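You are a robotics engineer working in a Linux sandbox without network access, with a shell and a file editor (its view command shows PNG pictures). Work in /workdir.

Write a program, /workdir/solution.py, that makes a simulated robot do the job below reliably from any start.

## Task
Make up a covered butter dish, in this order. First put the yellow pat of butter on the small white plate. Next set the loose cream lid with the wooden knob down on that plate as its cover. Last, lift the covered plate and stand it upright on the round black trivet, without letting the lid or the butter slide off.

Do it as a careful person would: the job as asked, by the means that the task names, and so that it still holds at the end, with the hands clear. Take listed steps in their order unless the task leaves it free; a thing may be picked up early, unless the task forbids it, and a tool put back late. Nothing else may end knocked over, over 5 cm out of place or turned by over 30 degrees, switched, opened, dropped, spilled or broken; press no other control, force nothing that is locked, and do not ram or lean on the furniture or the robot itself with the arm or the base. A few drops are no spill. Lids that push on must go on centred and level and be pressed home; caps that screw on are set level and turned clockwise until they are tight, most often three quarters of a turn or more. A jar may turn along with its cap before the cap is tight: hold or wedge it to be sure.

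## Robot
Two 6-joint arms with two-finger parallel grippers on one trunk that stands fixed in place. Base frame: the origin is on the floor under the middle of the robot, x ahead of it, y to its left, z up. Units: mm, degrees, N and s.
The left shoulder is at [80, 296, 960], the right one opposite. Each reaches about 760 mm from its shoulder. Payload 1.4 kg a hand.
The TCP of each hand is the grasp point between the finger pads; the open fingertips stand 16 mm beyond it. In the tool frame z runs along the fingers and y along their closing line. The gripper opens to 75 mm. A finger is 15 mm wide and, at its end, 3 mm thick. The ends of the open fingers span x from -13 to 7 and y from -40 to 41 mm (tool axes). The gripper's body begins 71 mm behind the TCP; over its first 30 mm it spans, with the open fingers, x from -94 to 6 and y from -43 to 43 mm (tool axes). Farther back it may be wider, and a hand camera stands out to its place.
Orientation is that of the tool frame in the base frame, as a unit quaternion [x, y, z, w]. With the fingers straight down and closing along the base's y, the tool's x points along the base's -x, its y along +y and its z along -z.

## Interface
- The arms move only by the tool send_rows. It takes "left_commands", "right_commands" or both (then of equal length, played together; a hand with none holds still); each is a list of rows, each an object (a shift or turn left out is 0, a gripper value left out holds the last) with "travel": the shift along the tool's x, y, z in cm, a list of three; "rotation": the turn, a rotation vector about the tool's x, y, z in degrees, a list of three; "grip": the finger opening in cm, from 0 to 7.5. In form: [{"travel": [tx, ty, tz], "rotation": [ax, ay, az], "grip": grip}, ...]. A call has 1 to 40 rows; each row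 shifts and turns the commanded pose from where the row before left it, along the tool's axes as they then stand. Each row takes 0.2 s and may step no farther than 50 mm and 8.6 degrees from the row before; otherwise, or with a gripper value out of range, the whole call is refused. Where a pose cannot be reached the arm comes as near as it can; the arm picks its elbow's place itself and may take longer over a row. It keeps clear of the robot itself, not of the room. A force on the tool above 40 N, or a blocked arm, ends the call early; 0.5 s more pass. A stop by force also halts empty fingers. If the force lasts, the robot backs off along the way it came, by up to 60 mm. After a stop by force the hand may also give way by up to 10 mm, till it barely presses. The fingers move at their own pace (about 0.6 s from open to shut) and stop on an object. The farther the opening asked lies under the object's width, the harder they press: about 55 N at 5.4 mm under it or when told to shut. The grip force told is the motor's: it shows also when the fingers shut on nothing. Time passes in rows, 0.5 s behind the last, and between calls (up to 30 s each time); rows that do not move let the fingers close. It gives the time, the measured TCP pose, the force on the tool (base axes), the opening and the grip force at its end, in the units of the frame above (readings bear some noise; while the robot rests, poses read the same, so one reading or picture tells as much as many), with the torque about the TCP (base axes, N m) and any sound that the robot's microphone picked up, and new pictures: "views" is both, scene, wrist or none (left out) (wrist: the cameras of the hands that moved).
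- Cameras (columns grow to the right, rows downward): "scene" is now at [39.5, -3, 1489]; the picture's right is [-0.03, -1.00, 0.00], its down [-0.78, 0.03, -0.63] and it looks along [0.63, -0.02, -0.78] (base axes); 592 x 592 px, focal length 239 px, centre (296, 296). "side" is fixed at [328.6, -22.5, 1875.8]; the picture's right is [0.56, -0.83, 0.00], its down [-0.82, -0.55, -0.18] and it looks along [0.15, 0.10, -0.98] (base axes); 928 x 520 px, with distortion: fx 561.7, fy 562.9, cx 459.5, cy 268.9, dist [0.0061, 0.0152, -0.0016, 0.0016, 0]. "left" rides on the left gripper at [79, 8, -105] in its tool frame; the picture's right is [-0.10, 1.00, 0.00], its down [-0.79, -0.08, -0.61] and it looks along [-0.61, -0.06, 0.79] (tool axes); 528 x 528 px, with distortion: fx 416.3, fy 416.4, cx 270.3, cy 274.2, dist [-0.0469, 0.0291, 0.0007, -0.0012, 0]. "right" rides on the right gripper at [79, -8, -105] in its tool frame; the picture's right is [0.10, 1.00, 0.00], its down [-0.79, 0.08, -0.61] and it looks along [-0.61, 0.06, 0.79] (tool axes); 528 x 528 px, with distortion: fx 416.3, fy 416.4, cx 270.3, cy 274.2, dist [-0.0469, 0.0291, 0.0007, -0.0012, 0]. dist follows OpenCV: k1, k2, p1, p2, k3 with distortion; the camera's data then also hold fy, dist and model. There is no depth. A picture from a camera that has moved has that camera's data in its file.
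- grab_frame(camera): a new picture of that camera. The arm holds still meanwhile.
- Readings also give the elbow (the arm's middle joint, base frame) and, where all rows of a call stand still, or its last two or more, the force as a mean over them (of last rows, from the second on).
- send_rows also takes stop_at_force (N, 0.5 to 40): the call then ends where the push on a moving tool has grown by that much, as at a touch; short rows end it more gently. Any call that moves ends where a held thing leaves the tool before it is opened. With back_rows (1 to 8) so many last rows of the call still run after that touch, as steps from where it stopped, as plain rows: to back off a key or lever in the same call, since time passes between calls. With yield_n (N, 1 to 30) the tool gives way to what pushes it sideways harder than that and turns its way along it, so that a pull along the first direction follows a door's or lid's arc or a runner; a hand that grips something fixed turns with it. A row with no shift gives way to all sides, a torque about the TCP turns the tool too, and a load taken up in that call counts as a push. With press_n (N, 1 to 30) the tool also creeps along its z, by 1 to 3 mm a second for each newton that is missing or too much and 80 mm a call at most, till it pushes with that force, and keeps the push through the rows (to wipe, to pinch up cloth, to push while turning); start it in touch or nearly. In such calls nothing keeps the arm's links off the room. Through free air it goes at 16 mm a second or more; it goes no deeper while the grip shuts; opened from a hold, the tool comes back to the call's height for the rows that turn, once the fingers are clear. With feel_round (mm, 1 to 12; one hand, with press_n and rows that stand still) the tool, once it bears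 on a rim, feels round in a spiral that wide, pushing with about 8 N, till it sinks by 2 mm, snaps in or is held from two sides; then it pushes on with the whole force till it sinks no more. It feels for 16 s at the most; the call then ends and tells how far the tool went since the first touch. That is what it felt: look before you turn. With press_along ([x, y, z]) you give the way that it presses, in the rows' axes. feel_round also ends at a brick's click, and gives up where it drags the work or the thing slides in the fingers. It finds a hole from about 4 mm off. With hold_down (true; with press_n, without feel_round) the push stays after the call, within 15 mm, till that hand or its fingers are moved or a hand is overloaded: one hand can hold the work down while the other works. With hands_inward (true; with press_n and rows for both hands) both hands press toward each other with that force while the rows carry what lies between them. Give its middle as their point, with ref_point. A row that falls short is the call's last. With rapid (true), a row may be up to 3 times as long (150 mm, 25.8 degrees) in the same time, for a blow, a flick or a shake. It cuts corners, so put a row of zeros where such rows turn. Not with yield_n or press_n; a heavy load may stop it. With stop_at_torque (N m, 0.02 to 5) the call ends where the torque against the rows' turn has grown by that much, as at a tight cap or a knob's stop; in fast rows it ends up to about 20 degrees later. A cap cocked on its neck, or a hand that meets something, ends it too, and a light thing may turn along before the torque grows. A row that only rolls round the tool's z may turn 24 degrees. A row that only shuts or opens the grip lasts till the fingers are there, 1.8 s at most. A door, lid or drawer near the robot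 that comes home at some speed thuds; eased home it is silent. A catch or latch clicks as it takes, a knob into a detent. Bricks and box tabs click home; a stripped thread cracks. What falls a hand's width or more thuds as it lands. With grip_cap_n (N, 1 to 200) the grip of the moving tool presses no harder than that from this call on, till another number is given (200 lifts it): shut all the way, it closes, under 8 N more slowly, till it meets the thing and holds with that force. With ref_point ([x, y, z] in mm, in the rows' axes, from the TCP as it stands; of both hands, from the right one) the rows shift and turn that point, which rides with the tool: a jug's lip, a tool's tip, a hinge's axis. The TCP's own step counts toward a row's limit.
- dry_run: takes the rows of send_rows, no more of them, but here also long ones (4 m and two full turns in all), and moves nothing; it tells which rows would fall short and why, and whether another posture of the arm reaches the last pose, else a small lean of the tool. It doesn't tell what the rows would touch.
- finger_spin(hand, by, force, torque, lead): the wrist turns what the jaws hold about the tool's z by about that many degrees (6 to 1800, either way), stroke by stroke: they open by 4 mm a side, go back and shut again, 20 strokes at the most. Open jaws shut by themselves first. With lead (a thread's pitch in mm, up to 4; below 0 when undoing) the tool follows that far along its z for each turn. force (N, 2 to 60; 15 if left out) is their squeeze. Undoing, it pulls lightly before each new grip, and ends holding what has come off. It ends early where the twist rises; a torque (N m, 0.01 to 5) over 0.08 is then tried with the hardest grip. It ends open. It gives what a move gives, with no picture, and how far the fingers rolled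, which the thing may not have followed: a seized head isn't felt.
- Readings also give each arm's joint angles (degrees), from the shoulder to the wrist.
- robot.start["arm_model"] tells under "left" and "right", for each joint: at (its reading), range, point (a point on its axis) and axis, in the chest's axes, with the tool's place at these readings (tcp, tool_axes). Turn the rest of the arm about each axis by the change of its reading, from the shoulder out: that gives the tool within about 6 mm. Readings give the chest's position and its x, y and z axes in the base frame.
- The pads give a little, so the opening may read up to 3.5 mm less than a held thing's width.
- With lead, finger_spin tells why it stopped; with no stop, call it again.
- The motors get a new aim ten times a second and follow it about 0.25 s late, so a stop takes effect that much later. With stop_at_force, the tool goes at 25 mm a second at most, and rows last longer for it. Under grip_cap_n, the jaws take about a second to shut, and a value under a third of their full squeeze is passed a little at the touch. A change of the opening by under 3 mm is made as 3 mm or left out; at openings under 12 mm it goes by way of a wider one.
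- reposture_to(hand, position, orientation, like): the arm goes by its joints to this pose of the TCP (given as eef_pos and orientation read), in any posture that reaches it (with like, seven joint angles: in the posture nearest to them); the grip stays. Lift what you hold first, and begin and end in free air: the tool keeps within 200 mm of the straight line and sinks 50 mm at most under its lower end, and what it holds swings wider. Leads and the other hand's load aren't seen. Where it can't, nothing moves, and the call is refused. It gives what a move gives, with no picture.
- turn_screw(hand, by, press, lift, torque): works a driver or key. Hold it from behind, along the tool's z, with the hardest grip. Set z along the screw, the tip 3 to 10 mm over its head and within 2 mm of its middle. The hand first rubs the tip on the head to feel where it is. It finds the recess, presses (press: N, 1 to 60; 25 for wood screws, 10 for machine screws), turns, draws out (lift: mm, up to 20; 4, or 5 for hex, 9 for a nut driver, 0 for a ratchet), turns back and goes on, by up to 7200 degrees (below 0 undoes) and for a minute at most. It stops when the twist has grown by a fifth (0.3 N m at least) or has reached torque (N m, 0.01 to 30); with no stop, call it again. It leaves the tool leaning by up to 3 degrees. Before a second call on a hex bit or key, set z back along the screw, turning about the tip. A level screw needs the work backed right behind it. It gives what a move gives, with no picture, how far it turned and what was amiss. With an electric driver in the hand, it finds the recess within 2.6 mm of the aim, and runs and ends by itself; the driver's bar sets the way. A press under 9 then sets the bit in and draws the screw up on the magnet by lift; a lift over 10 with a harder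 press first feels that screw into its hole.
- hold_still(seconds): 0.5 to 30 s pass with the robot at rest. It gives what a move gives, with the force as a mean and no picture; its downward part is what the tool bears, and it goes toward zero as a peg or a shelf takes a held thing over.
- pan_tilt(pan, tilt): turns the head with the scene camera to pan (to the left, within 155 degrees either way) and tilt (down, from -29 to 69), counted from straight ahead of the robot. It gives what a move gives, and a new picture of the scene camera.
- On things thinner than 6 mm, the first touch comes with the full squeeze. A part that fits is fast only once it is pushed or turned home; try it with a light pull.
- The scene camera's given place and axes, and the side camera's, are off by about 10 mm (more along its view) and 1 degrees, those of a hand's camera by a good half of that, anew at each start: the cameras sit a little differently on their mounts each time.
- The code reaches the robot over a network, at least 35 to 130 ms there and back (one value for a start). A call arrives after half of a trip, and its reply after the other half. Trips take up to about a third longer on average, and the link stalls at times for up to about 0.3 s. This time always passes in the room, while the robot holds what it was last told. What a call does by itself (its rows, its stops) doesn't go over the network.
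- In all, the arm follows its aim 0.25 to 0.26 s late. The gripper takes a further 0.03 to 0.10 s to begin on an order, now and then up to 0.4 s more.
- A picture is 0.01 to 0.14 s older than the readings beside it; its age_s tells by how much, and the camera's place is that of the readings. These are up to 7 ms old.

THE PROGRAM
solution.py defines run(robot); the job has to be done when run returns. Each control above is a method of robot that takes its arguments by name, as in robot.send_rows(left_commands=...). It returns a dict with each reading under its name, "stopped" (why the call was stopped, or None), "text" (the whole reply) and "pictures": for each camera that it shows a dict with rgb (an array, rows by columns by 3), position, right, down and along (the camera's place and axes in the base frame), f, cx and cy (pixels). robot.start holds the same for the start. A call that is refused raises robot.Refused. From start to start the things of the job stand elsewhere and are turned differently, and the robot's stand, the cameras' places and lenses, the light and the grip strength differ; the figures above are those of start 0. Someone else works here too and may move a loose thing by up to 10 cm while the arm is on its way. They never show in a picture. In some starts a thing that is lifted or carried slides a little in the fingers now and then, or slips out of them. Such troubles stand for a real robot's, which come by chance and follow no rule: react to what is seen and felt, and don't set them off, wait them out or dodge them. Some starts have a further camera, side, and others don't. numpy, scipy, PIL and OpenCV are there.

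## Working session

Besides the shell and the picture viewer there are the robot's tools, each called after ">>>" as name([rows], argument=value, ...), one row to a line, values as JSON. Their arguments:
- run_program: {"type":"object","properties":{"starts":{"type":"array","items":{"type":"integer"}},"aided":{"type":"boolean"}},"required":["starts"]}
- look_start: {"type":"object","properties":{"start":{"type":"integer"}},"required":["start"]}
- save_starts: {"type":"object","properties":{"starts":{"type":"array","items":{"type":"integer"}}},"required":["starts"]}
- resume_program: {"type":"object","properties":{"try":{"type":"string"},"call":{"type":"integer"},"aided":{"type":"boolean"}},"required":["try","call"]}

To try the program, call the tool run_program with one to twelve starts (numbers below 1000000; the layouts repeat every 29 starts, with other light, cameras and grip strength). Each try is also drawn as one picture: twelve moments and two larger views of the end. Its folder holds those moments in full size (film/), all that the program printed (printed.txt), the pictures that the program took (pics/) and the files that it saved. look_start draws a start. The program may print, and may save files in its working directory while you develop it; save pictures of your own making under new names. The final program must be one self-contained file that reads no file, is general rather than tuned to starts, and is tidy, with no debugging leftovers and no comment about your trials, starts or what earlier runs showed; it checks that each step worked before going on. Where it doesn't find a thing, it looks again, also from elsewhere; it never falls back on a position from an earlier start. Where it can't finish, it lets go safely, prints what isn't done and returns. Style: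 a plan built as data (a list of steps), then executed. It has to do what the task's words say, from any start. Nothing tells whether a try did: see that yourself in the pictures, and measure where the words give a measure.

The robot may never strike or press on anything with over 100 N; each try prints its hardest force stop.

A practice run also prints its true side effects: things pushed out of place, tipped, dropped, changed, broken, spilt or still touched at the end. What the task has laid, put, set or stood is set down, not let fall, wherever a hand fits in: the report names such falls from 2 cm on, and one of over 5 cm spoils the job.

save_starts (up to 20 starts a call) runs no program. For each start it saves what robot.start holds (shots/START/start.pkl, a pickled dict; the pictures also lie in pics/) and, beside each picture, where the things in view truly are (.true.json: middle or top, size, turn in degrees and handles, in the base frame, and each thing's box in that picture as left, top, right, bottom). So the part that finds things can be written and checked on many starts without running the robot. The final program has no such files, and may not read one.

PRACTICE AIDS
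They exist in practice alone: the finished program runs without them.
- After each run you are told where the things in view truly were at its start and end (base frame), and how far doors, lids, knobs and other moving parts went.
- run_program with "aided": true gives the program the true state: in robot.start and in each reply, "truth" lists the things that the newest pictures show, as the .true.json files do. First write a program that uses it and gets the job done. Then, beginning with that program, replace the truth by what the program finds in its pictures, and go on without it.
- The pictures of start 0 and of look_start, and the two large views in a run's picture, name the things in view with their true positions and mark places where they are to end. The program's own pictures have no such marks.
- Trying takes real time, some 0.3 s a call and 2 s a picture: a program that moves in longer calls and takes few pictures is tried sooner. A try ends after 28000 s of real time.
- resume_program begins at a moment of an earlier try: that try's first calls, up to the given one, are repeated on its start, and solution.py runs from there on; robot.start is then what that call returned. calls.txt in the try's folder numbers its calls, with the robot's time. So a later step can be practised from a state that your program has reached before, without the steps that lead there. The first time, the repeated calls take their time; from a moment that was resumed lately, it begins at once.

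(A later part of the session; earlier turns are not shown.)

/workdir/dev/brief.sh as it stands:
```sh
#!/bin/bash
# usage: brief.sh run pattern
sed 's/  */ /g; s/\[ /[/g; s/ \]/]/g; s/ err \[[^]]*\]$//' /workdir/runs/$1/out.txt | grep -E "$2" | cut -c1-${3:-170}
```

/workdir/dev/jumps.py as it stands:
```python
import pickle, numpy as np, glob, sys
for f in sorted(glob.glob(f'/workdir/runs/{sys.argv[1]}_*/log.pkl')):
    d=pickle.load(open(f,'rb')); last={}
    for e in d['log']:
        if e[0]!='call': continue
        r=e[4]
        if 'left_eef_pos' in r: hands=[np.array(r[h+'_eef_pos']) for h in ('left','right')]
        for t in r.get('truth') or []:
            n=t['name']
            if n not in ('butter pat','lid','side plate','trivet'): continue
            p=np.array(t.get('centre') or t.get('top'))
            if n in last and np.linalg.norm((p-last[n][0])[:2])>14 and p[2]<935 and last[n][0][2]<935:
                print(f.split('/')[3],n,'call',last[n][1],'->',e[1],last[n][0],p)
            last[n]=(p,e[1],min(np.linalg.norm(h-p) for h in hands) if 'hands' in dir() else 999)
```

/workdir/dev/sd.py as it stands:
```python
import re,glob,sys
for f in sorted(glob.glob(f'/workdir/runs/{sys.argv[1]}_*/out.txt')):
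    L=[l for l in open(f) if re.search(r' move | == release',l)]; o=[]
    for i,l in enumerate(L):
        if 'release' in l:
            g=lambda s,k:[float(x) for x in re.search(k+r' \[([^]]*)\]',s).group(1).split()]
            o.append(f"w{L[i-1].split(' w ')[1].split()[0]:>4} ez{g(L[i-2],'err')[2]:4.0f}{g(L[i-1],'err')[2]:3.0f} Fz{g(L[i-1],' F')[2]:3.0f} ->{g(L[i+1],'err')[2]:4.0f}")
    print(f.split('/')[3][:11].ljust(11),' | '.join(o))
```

>>> run_program(starts=[15,2,5,8], aided=true)

```text
start 15: the program ran to its end; ended at 201 s after 130 calls; force stops 0; side effects: none; picture: runs/015_start15/film.png
truly, at the start (base frame, mm): butter pat middle [505.0, -149.0, 921.0]; butter plate top [568.0, 16.0, 916.0], turned 153.0 degrees; lid middle [590.0, 245.0, 932.0], turned -90.0 degrees; side plate middle [568.0, 16.0, 920.0], turned 153.0 degrees; trivet top [790.0, -88.0, 928.0], turned 4.0 degrees; oven mode dial middle [424.0, -362.0, 817.0], turned to 0.0 degrees (shut 0.0, open 270.0); front left hob knob middle [588.0, -428.0, 924.0], turned to 0.0 degrees (shut 0.0, open 180.0); back left hob knob middle [588.0, -518.0, 924.0], turned to 0.0 degrees (shut 0.0, open 180.0); white pie dish middle [635.0, 495.0, 932.0], turned -90.0 degrees; cherry pie middle [635.0, 495.0, 939.0], turned -90.0 degrees; baking unit top drawer middle [681.0, 240.0, 744.0], slid to 0.0 (shut 0.0, open 420.0); back right hob knob middle [588.0, -608.0, 924.0], turned to 0.0 degrees (shut 0.0, open 180.0); oven door middle [453.0, -532.0, 530.0], turned to -0.0 degrees (shut 0.0, open 88.0); hob grate middle [824.0, -384.0, 931.0], turned -90.0 degrees; trivet middle [790.0, -88.0, 919.0], turned 4.0 degrees
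truly, at the end (base frame, mm): butter pat middle [793.0, -88.0, 945.0]; butter plate top [785.0, -85.0, 934.0], turned 138.0 degrees; lid middle [789.0, -85.0, 963.0], turned -122.0 degrees; side plate middle [785.0, -85.0, 938.0], turned 138.0 degrees; trivet top [790.0, -88.0, 928.0], turned 4.0 degrees; oven mode dial middle [424.0, -362.0, 817.0], turned to 0.0 degrees (shut 0.0, open 270.0); front left hob knob middle [588.0, -428.0, 924.0], turned to 0.0 degrees (shut 0.0, open 180.0); oven temperature dial middle [424.0, -702.0, 817.0], turned to 0.0 degrees (shut 0.0, open 260.0); back left hob knob middle [588.0, -518.0, 924.0], turned to 0.0 degrees (shut 0.0, open 180.0); back right hob knob middle [588.0, -608.0, 924.0], turned to 0.0 degrees (shut 0.0, open 180.0); cherry pie middle [635.0, 495.0, 939.0], turned -90.0 degrees; white pie dish middle [635.0, 495.0, 932.0], turned -90.0 degrees; front right hob knob middle [588.0, -698.0, 924.0], turned to 0.0 degrees (shut 0.0, open 180.0)
truly, parts that move: oven mode dial turns from 0 (shut) to 270 (open) degrees: 0 at the start, 0 to 0 on the way, 0 at the end; front left hob knob turns from 0 (shut) to 180 (open) degrees: 0 at the start, 0 to 0 on the way, 0 at the end; back left hob knob turns from 0 (shut) to 180 (open) degrees: 0 at the start, 0 to 0 on the way, 0 at the end; baking unit top drawer slides from 0 (shut) to 420 (open) mm: 0 at the start, 0 to 0 on the way, 0 at the end; back right hob knob turns from 0 (shut) to 180 (open) degrees: 0 at the start, 0 to 0 on the way, 0 at the end; oven door turns from 0 (shut) to 88 (open) degrees: -0 at the start, -0 to -0 on the way, -0 at the end; oven temperature dial turns from 0 (shut) to 260 (open) degrees: 0 at the start, 0 to 0 on the way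, 0 at the end; front right hob knob turns from 0 (shut) to 180 (open) degrees: 0 at the start, 0 to 0 on the way, 0 at the end
The covered dish is on the trivet.

start 2: the program ran to its end; ended at 260 s after 185 calls; force stops 0; side effects: none; picture: runs/015_start2/film.png
truly, at the start (base frame, mm): butter pat middle [524.0, -120.0, 921.0]; butter plate top [470.0, 142.0, 916.0], turned -8.0 degrees; lid middle [539.0, 320.0, 932.0], turned -90.0 degrees; side plate middle [470.0, 142.0, 920.0], turned -8.0 degrees; trivet top [800.0, 57.0, 928.0], turned 120.0 degrees; oven mode dial middle [324.0, -362.0, 817.0], turned to 0.0 degrees (shut 0.0, open 270.0); front left hob knob middle [488.0, -428.0, 924.0], turned to 0.0 degrees (shut 0.0, open 180.0); baking unit top drawer middle [581.0, 240.0, 744.0], slid to 0.0 (shut 0.0, open 420.0); back left hob knob middle [488.0, -518.0, 924.0], turned to 0.0 degrees (shut 0.0, open 180.0); back right hob knob middle [488.0, -608.0, 924.0], turned to 0.0 degrees (shut 0.0, open 180.0); white pie dish middle [584.0, 570.0, 932.0], turned -90.0 degrees; cherry pie middle [584.0, 570.0, 939.0], turned -90.0 degrees; hob grate middle [724.0, -384.0, 931.0], turned -90.0 degrees
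truly, at the end (base frame, mm): butter pat middle [796.0, 56.0, 945.0]; butter plate top [796.0, 55.0, 934.0], turned -7.0 degrees; lid middle [796.0, 56.0, 964.0], turned -104.0 degrees; side plate middle [796.0, 55.0, 938.0], turned -7.0 degrees; trivet top [800.0, 57.0, 928.0], turned 120.0 degrees; oven mode dial middle [324.0, -362.0, 817.0], turned to 0.0 degrees (shut 0.0, open 270.0); front left hob knob middle [488.0, -428.0, 924.0], turned to 0.0 degrees (shut 0.0, open 180.0); back left hob knob middle [488.0, -518.0, 924.0], turned to 0.0 degrees (shut 0.0, open 180.0); back right hob knob middle [488.0, -608.0, 924.0], turned to 0.0 degrees (shut 0.0, open 180.0); oven temperature dial middle [324.0, -702.0, 817.0], turned to 0.0 degrees (shut 0.0, open 260.0); front right hob knob middle [488.0, -698.0, 924.0], turned to 0.0 degrees (shut 0.0, open 180.0); cherry pie middle [584.0, 570.0, 939.0], turned -90.0 degrees; white pie dish middle [584.0, 570.0, 932.0], turned -90.0 degrees
truly, parts that move: oven mode dial turns from 0 (shut) to 270 (open) degrees: 0 at the start, 0 to 0 on the way, 0 at the end; front left hob knob turns from 0 (shut) to 180 (open) degrees: 0 at the start, 0 to 0 on the way, 0 at the end; baking unit top drawer slides from 0 (shut) to 420 (open) mm: 0 at the start, 0 to 0 on the way, 0 at the end; back left hob knob turns from 0 (shut) to 180 (open) degrees: 0 at the start, 0 to 0 on the way, 0 at the end; back right hob knob turns from 0 (shut) to 180 (open) degrees: 0 at the start, 0 to 0 on the way, 0 at the end; oven temperature dial turns from 0 (shut) to 260 (open) degrees: 0 at the start, 0 to 0 on the way, 0 at the end; front right hob knob turns from 0 (shut) to 180 (open) degrees: 0 at the start, 0 to 0 on the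 way, 0 at the end
Setback: the left arm was stopped: stopped in row 8 (left hand): the held thing left the tool; the commanded pose is now the measured one
The covered dish is on the trivet.

start 5: the program ran to its end; ended at 203 s after 136 calls; force stops 0; side effects: none; picture: runs/015_start5/film.png
truly, at the start (base frame, mm): butter pat middle [617.0, 20.0, 921.0]; butter plate top [432.0, 186.0, 916.0], turned 163.0 degrees; lid middle [523.0, 370.0, 932.0], turned -90.0 degrees; side plate middle [432.0, 186.0, 920.0], turned 163.0 degrees; trivet top [794.0, 168.0, 928.0], turned -163.0 degrees; back left hob knob middle [438.0, -468.0, 924.0], turned to 0.0 degrees (shut 0.0, open 180.0); front left hob knob middle [438.0, -378.0, 924.0], turned to 0.0 degrees (shut 0.0, open 180.0); back right hob knob middle [438.0, -558.0, 924.0], turned to 0.0 degrees (shut 0.0, open 180.0); oven mode dial middle [274.0, -312.0, 817.0], turned to 0.0 degrees (shut 0.0, open 270.0); oven temperature dial middle [274.0, -652.0, 817.0], turned to 0.0 degrees (shut 0.0, open 260.0); baking unit top drawer middle [531.0, 290.0, 744.0], slid to 0.0 (shut 0.0, open 420.0); cherry pie middle [568.0, 620.0, 939.0], turned -90.0 degrees; white pie dish middle [568.0, 620.0, 932.0], turned -90.0 degrees
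truly, at the end (base frame, mm): butter pat middle [786.0, 164.0, 945.0]; butter plate top [788.0, 165.0, 934.0], turned 169.0 degrees; lid middle [790.0, 164.0, 964.0], turned -105.0 degrees; side plate middle [788.0, 165.0, 938.0], turned 169.0 degrees; trivet top [794.0, 168.0, 928.0], turned -163.0 degrees; back left hob knob middle [438.0, -468.0, 924.0], turned to 0.0 degrees (shut 0.0, open 180.0); front left hob knob middle [438.0, -378.0, 924.0], turned to 0.0 degrees (shut 0.0, open 180.0); back right hob knob middle [438.0, -558.0, 924.0], turned to 0.0 degrees (shut 0.0, open 180.0); oven mode dial middle [274.0, -312.0, 817.0], turned to 0.0 degrees (shut 0.0, open 270.0); oven temperature dial middle [274.0, -652.0, 817.0], turned to 0.0 degrees (shut 0.0, open 260.0); front right hob knob middle [438.0, -648.0, 924.0], turned to 0.0 degrees (shut 0.0, open 180.0); cherry pie middle [568.0, 620.0, 939.0], turned -90.0 degrees; white pie dish middle [568.0, 620.0, 932.0], turned -90.0 degrees; baking unit top drawer middle [531.0, 290.0, 744.0], slid to 0.0 (shut 0.0, open 420.0)
truly, parts that move: back left hob knob turns from 0 (shut) to 180 (open) degrees: 0 at the start, 0 to 0 on the way, 0 at the end; front left hob knob turns from 0 (shut) to 180 (open) degrees: 0 at the start, 0 to 0 on the way, 0 at the end; back right hob knob turns from 0 (shut) to 180 (open) degrees: 0 at the start, 0 to 0 on the way, 0 at the end; oven mode dial turns from 0 (shut) to 270 (open) degrees: 0 at the start, 0 to 0 on the way, 0 at the end; oven temperature dial turns from 0 (shut) to 260 (open) degrees: 0 at the start, 0 to 0 on the way, 0 at the end; baking unit top drawer slides from 0 (shut) to 420 (open) mm: 0 at the start, 0 to 0 on the way, 0 at the end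; front right hob knob turns from 0 (shut) to 180 (open) degrees: 0 at the start, 0 to 0 on the way, 0 at the end
The covered dish is on the trivet.

start 8: the program ran to its end; ended at 207 s after 147 calls; force stops 0; side effects: none; picture: runs/015_start8/film.png
truly, at the start (base frame, mm): butter pat middle [537.0, -361.0, 921.0]; butter plate top [499.0, -183.0, 916.0], turned -62.0 degrees; lid middle [568.0, 20.0, 932.0], turned -90.0 degrees; side plate middle [499.0, -183.0, 920.0], turned -62.0 degrees; trivet top [770.0, -135.0, 928.0], turned -172.0 degrees; oven mode dial middle [324.0, -662.0, 817.0], turned to 0.0 degrees (shut 0.0, open 270.0); front left hob knob middle [488.0, -728.0, 924.0], turned to 0.0 degrees (shut 0.0, open 180.0); white pie dish middle [613.0, 270.0, 932.0], turned -90.0 degrees; cherry pie middle [613.0, 270.0, 939.0], turned -90.0 degrees; back left hob knob middle [488.0, -818.0, 924.0], turned to 0.0 degrees (shut 0.0, open 180.0); back right hob knob middle [488.0, -908.0, 924.0], turned to 0.0 degrees (shut 0.0, open 180.0); pastry strip middle [514.0, 597.0, 916.0]; pastry strip middle [561.0, 596.0, 916.0]; oven door middle [353.0, -832.0, 530.0], turned to -0.0 degrees (shut 0.0, open 88.0); baking unit top drawer middle [581.0, -60.0, 744.0], slid to 0.0 (shut 0.0, open 420.0)
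truly, at the end (base frame, mm): butter pat middle [763.0, -126.0, 945.0]; butter plate top [764.0, -130.0, 934.0], turned -62.0 degrees; lid middle [765.0, -132.0, 964.0], turned -110.0 degrees; side plate middle [764.0, -130.0, 938.0], turned -62.0 degrees; trivet top [770.0, -135.0, 928.0], turned -172.0 degrees; oven mode dial middle [324.0, -662.0, 817.0], turned to 0.0 degrees (shut 0.0, open 270.0); pastry strip middle [514.0, 597.0, 916.0]; pastry strip middle [561.0, 596.0, 916.0]; front left hob knob middle [488.0, -728.0, 924.0], turned to 0.0 degrees (shut 0.0, open 180.0); pastry strip middle [605.0, 600.0, 916.0]; cherry pie middle [613.0, 270.0, 939.0], turned -90.0 degrees; white pie dish middle [613.0, 270.0, 932.0], turned -90.0 degrees; pastry strip middle [654.0, 597.0, 916.0]
truly, parts that move: oven mode dial turns from 0 (shut) to 270 (open) degrees: 0 at the start, 0 to 0 on the way, 0 at the end; front left hob knob turns from 0 (shut) to 180 (open) degrees: 0 at the start, 0 to 0 on the way, 0 at the end; back left hob knob turns from 0 (shut) to 180 (open) degrees: 0 at the start, 0 to 0 on the way, 0 at the end; back right hob knob turns from 0 (shut) to 180 (open) degrees: 0 at the start, 0 to 0 on the way, 0 at the end; oven door turns from 0 (shut) to 88 (open) degrees: -0 at the start, -0 to -0 on the way, -0 at the end; baking unit top drawer slides from 0 (shut) to 420 (open) mm: 0 at the start, 0 to 0 on the way, 0 at the end
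The covered dish is on the trivet.
```

```bash
cd /workdir/dev; ./brief.sh 015_start2 '==|!!|PRINT|hold|grip|grasp' 200 | sed -n 1,120p; python sd.py '015_*'; python jumps.py '015_*'
```

```text
0 == survey []
5 grasp right [522.5 -101.4 930.3] lean 48 skew -40 m63 clear 15 cpu 0.2
5 == take ['put the butter on the plate']
5 grasp right [522.5 -101.4 930.3] lean 48 skew -40 m63 clear 15 cpu 0.2
6 grip (75,) 75.0 0.0 t 13.4
9 grip (70,) 70.0 0.1 t 20.8
11 grasp right [521.2 -110.7 931.8] lean 48 skew -36 m66 clear 15 cpu 0.1
24 grip (0, 3.5) 36.9 4.0 t 40.0
24 == carry []
27 hold [11.7 -0.1 16.3] up [-42.4 0.5 -38.5] at [519.8 -118.7 944.4] tilt 1.1 (None) -true [-2.2 1.3 3.4] True
30 hold [11.8 -0. 16.2] up [-42.4 0.6 -38.5] at [518.2 -34.7 945.5] tilt 0.9 (None) -true [-2.8 3.3 3.5] True
33 hold [12. 0. 16.2] up [-42.6 0.5 -38.3] at [498.9 57.3 946.8] tilt 0.3 (None) -true [-3.1 5.3 2.8] True
36 hold [12. 0.1 15.8] up [-42.4 0.5 -38.6] at [464.5 146.9 947.5] tilt 0.4 (None) -true [-4.5 6.9 3.5] True
39 hold [12.3 0. 15.8] up [-42.5 0.4 -38.4] at [465.5 147. 929.2] tilt 0.5 (None) -true [-3.5 6. 2.2] True
43 == release []
44 grip (52.8,) 52.8 0.1 t 60.0
47 == survey []
50 grasp left [529.4 323.1 956.6] lean 25 skew 0 m45 clear 85 cpu 0.0
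50 == take ['cover the plate with the lid']
50 grasp left [529.4 323.1 956.6] lean 25 skew 0 m45 clear 85 cpu 0.0
51 grip (75,) 74.8 0.0 t 80.0
54 grip (46,) 46.0 0.0 t 87.5
56 grasp left [524.8 324.1 956.2] lean 25 skew 0 m47 clear 84 cpu 0.0
70 grip (0, 35) 20.5 35.2 t 104.0
70 == carry []
71 !! [('stopped', 'stopped in row 8 (left hand): the held thing left the tool; the commanded pose is now the measured one')]
PRINT Setback: the left arm was stopped: stopped in row 8 (left hand): the held thing left the tool; the commanded pose is now the measured one
72 == release []
73 grip (16.0,) 16.0 0.0 t 109.7
76 == survey []
79 grasp left [528.7 318.8 956.2] lean 25 skew 0 m46 clear 79 cpu 0.0
79 == take ['cover the plate with the lid']
79 grasp left [528.7 318.8 956.2] lean 25 skew 0 m46 clear 79 cpu 0.0
80 grip (75,) 74.8 0.0 t 125.8
83 grip (46,) 46.0 0.2 t 133.2
85 grasp left [528.6 317.7 956.2] lean 25 skew 0 m46 clear 79 cpu 0.0
99 grip (0, 35) 20.5 34.4 t 149.6
99 == carry []
102 hold [18. -0.2 43.9] up [-24.5 0.2 -51.8] at [533.8 319.1 951.2] tilt 0.5 (0) -true [-9.2 6.1 0.2] True
105 hold [18.2 -0.4 43.7] up [-24.6 0.2 -51.7] at [507.1 228.5 950.] tilt 0.1 (0) -true [-8.9 3.5 1.] True
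108 hold [18.3 -0.2 43.5] up [-24.8 0.2 -51.7] at [464.3 147. 951.6] tilt 0.3 (0) -true [-7.7 3. 1.6] True
111 hold [18.3 -0.2 43.4] up [-24.7 0.2 -51.7] at [461.6 148.2 936.4] tilt 0.2 (0) -true [-8.4 3.2 1.4] True
113 == release []
114 grip (36.5,) 36.5 0.0 t 164.2
117 == survey []
120 grasp left [386.8 173.6 932.1] lean 58 skew 0 m55 clear 27 cpu 0.0
120 == take ['stand the covered plate on the trivet']
120 grasp left [386.8 173.6 932.1] lean 58 skew 0 m55 clear 27 cpu 0.0
121 grip (75,) 74.8 0.0 t 182.1
124 grip (40,) 39.5 0.0 t 188.5
126 grasp left [386.5 173.1 932.1] lean 58 skew 0 m55 clear 27 cpu 0.0
127 grip (28,) 27.9 0.1 t 194.1
142 grip (16,) 15.9 0.1 t 206.3
146 grip (0, 200) 1.9 58.1 t 210.8
146 == carry []
149 hold [-0.9 -22.6 78.8] up [0.7 -49.1 -29.5] at [462.3 146.3 943.9] tilt 1.6 (1) -true [-9.7 5.3 -2.1] True
152 hold [-0.9 -22.4 78.9] up [0.6 -49.2 -29.4] at [507.8 131.7 945.3] tilt 1.5 (1) -true [-10.2 4.7 -2.7] True
155 hold [-1. -22.3 79.2] up [0.6 -49.2 -29.3] at [556. 118.7 948.3] tilt 1.0 (1) -true [-9. 5.7 -1.7] True
158 hold [-1. -21.9 78.7] up [0.7 -49.4 -28.9] at [605.4 105.5 951.9] tilt 0.6 (1) -true [-9.6 6.5 -1.1] True
161 hold [-1. -21.7 78.7] up [0.5 -49.4 -29.] at [654.2 92.7 953.1] tilt 0.7 (1) -true [-8.8 5.7 1.1] True
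164 hold [-1.1 -21.6 78.6] up [0.5 -49.4 -29.1] at [700. 81.7 948.2] tilt 0.4 (1) -true [-9. 5.7 1.2] True
167 hold [-0.9 -19.5 81.5] up [0.6 -50.1 -27.9] at [746.3 70.2 938.7] tilt 1.3 (1) -true [-11.7 7.2 1.7] True
170 hold [-1. -19.6 82.2] up [0.5 -50. -27.9] at [790.4 63.4 936.1] tilt 0.5 (0) -true [-10.6 8.4 1.1] True
176 hold [-0.9 -19.6 82.3] up [0.5 -50.1 -27.9] at [787.9 64. 939.] tilt 0.1 (0) -true [-10.1 9. 2.] True
178 == release []
179 grip (16,) 16.3 0.2 t 243.8
182 == survey []
PRINT The covered dish is on the trivet.
```

View /workdir/runs/015_start2/film.png

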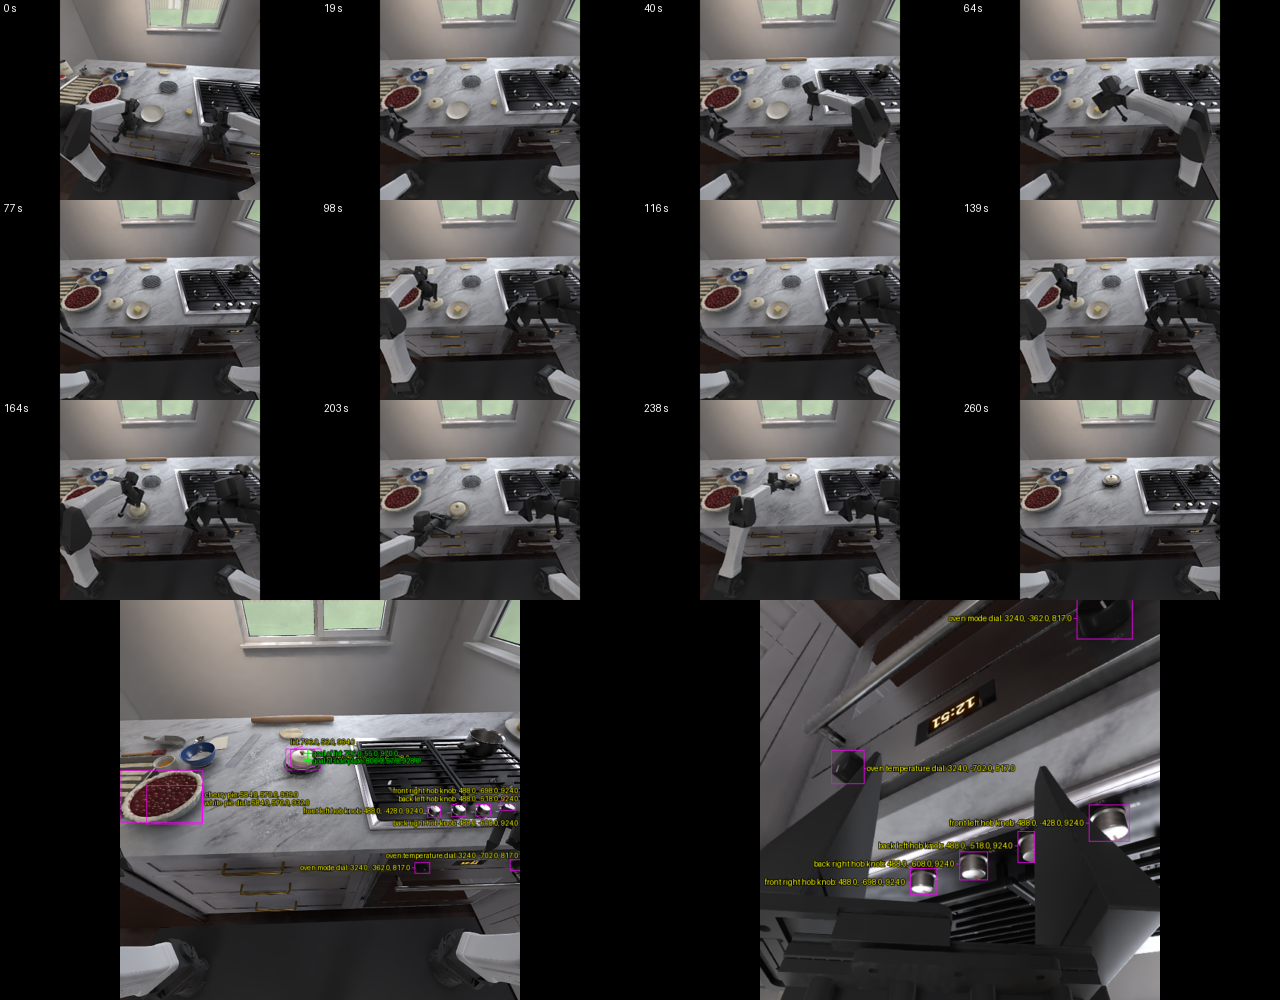

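```bash
cd /workdir/dev; cat sd.py jumps.py; for r in 015_start15 015_start2 015_start5 015_start8; do echo $r; ./brief.sh $r 'move|grip|== |hold' 150 | tail -14; done
```

```text
import re,glob,sys
for f in sorted(glob.glob(f'/workdir/runs/{sys.argv[1]}_*/out.txt')):
    L=[l for l in open(f) if re.search(r' move | == release',l)]; o=[]
    for i,l in enumerate(L):
        if 'release' in l:
            g=lambda s,k:[float(x) for x in re.search(k+r' \[([^]]*)\]',s).group(1).split()]
            o.append(f"w{L[i-1].split(' w ')[1].split()[0]:>4} ez{g(L[i-2],'err')[2]:4.0f}{g(L[i-1],'err')[2]:3.0f} Fz{g(L[i-1],' F')[2]:3.0f} ->{g(L[i+1],'err')[2]:4.0f}")
    print(f.split('/')[3][:11].ljust(11),' | '.join(o))
import pickle, numpy as np, glob, sys
for f in sorted(glob.glob(f'/workdir/runs/{sys.argv[1]}_*/log.pkl')):
    d=pickle.load(open(f,'rb')); last={}
    for e in d['log']:
        if e[0]!='call': continue
        r=e[4]
        if 'left_eef_pos' in r: hands=[np.array(r[h+'_eef_pos']) for h in ('left','right')]
        for t in r.get('truth') or []:
            n=t['name']
            if n not in ('butter pat','lid','side plate','trivet'): continue
            p=np.array(t.get('centre') or t.get('top'))
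            if n in last and np.linalg.norm((p-last[n][0])[:2])>14 and p[2]<935 and last[n][0][2]<935:
                print(f.split('/')[3],n,'call',last[n][1],'->',e[1],last[n][0],p)
            last[n]=(p,e[1],min(np.linalg.norm(h-p) for h in hands) if 'hands' in dir() else 999)
015_start15
114 move r [664 -81 963] by [32 -34 -1] err [0.3 -1.6 -1.8] 0.4 F [-6.9 0.7 -3.8] w 2.2 m52
116 hold [-2.3 22.6 81.1] up [2.2 48.6 -30.2] at [741.4 -58. 936.8] tilt 0.8 (0) -true [-0.6 -2. -2.2] True
117 move r [705 -106 962] by [32 -34 1] err [-1.1 -0.9 -2.] 0.0 F [-6.7 0.3 -3.1] w 2.2 m38
119 hold [-2.3 22.5 81.] up [2.2 48.7 -30.2] at [782.4 -87.2 934.] tilt 0.3 (1) -true [-1.6 -2.2 -3.] True
121 hold [-2.2 22.4 80.9] up [2.2 48.7 -30.1] at [782.2 -87.2 933.8] tilt 0.3 (1) -true [-1.8 -2.2 -3.2] True
122 move r [706 -105 955] by [2 1 -3] err [-0.3 -0.8 -1.7] 0.4 F [-4.5 0.5 -3.1] w 2.2 m39
123 move r [706 -105 948] by [-2 1 -9] err [1.3 1.5 2.3] 0.2 F [-1.3 0.2 2.6] w 2.2 m40
123 == release []
124 grip (16,) 16.1 0.0 t 184.7
125 move r [680 -112 973] by [-30 0 18] err [-2. 1.3 -5.6] 1.1 F [6.5 -1.1 0.1] w 16.1 m50
126 move r [618 -130 1026] by [-63 -1 59] err [-1.6 -0.6 -0.1] 0.6 F [8.2 -0.7 1.2] w 16.1 m66
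127 == survey []
128 move l [238 461 1030] by [112 225 -82] err [-0. -1.4 -1.1] 0.7 F [-3.2 -1.3 -3.4] w 75.0 m41
129 move r [238 -461 1030] by [-60 -498 4] err [1.9 -0.4 0.8] 0.4 F [4.4 1.1 2.3] w 16.1 m43
015_start2
171 move l [711 87 962] by [-2 0 3] err [0.9 0.5 -5.2] 0.6 F [14.9 0.9 -3.9] w 1.3 m36
172 move l [711 87 962] by [-1 0 5] err [0.5 0.7 -2.7] 0.4 F [15.6 -0.2 -4.3] w 1.3 m36
173 move l [711 87 962] by [0 -1 3] err [-0.1 -1.1 2.3] 0.2 F [12.1 0.5 -3.4] w 1.3 m36
174 move l [711 87 962] by [0 1 -2] err [-0.7 1.1 0.8] 0.2 F [11.5 0.4 -3.3] w 1.3 m36
176 hold [-0.9 -19.6 82.3] up [0.5 -50.1 -27.9] at [787.9 64. 939.] tilt 0.1 (0) -true [-10.1 9. 2.] True
177 move l [710 88 957] by [0 0 -5] err [-0.5 -1.3 0.1] 0.1 F [-4.3 -0.6 -1.8] w 1.3 m37
178 move l [710 88 950] by [-2 1 -11] err [-0.2 -0.3 2.7] 0.6 F [1.2 0.5 1.3] w 1.3 m38
178 == release []
179 grip (16,) 16.3 0.2 t 243.8
180 move l [680 97 968] by [-31 0 17] err [-0.6 -0.9 1.] 0.3 F [6. -0.3 -0.5] w 16.3 m50
181 move l [618 117 1019] by [-65 1 50] err [-1.5 0.9 0.5] 0.5 F [5.6 1. 1.5] w 16.3 m66
182 == survey []
183 move l [238 461 1030] by [-52 507 12] err [3.5 1.8 1.4] 0.7 F [4.9 -2.4 3.1] w 16.3 m43
184 move r [238 -461 1030] by [105 -222 -82] err [1. 1.9 -2.] 0.5 F [-3.7 -0.8 -3.4] w 74.8 m43
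015_start5
120 move l [657 176 964] by [48 11 -3] err [0.6 -0.5 -2.2] 0.6 F [-11.3 -1.3 -3.4] w 2.5 m64
122 hold [-2.5 -22.5 79.6] up [-0. -49.1 -29.5] at [736.4 161.9 939.1] tilt 0.4 (0) -true [-2.6 2.9 -1.9] True
123 move l [706 179 961] by [47 13 0] err [1.3 1.1 -2.2] 0.4 F [-8.2 -1.4 -3.8] w 2.5 m46
125 hold [-2.6 -22.3 79.6] up [-0. -49.2 -29.4] at [786.5 167.3 935.7] tilt 0.5 (1) -true [-3.5 2.3 -1.3] True
127 hold [-2.5 -22.3 79.5] up [-0. -49.2 -29.4] at [786.4 167. 935.4] tilt 0.5 (1) -true [-3.6 2. -1.6] True
128 move l [706 179 954] by [-2 0 -4] err [0.6 0.2 -0.2] 0.1 F [9.9 0.4 -2.5] w 2.5 m48
129 move l [706 179 947] by [-3 0 -11] err [1. -0.4 2.5] 0.6 F [5. -0.1 0.7] w 2.5 m48
129 == release []
130 grip (16,) 15.5 0.0 t 187.0
131 move l [677 183 967] by [-30 0 18] err [-0.2 3.5 -1.7] 0.7 F [6.6 0.7 -0.4] w 15.5 m58
132 move l [613 195 1020] by [-65 -4 55] err [-1. 3.4 2.7] 0.6 F [5.7 0.3 0.4] w 15.5 m72
133 == survey []
134 move l [238 460 1030] by [-102 445 9] err [0.1 0.9 -1.9] 0.2 F [4.3 -0.8 3.6] w 15.5 m44
135 move r [238 -461 1030] by [129 -236 -78] err [2. 3.7 -0.8] 0.9 F [-0. 0.6 0.6] w 75.0 m44
015_start8
132 hold [-2.1 23.7 79.1] up [2. 48.4 -30.6] at [719.5 -143.7 945.9] tilt 1.1 (1) -true [2.5 -4.7 -2.1] True
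133 move r [691 -150 961] by [50 -2 -6] err [1.7 -1.6 1.2] 0.3 F [-11.6 1.9 -5.7] w 2.2 m49
135 hold [-1.7 23.4 79.] up [1.6 48.5 -30.4] at [770.1 -135.2 938.4] tilt 0.5 (0) -true [2.1 -5.2 -1.6] True
136 move r [690 -151 958] by [-2 0 -3] err [1.3 0.2 0.4] 0.4 F [10.1 -0.9 -3.8] w 2.2 m49
138 hold [-1.5 23.2 78.8] up [1.5 48.6 -30.3] at [768.8 -134.7 935.6] tilt 0.5 (0) -true [1.8 -4.7 -1.4] True
139 move r [690 -151 953] by [-1 -1 -5] err [-0.1 -0.6 0.] 0.4 F [10.6 -0.2 -3.] w 2.2 m50
140 move r [690 -151 946] by [-2 0 -11] err [-0.5 1.3 2.4] 0.6 F [-5.3 1. 0.8] w 2.2 m51
140 == release []
141 grip (16,) 16.2 0.1 t 191.0
142 move r [661 -157 968] by [-30 0 18] err [-1.9 1.5 -6.9] 0.9 F [10.7 0.6 -1.4] w 16.2 m61
143 move r [599 -172 1022] by [-62 -1 61] err [-0.3 0.6 -0.9] 0.2 F [5.1 -0.5 -0.1] w 16.2 m73
144 == survey []
145 move l [238 461 1030] by [123 233 -79] err [0.5 -3.2 -0.9] 0.7 F [-0.8 -0.3 -0.7] w 75.1 m40
146 move r [238 -461 1030] by [-72 -457 9] err [1.6 -1.8 0.8] 0.6 F [1.6 1.5 -0.7] w 16.2 m42
```

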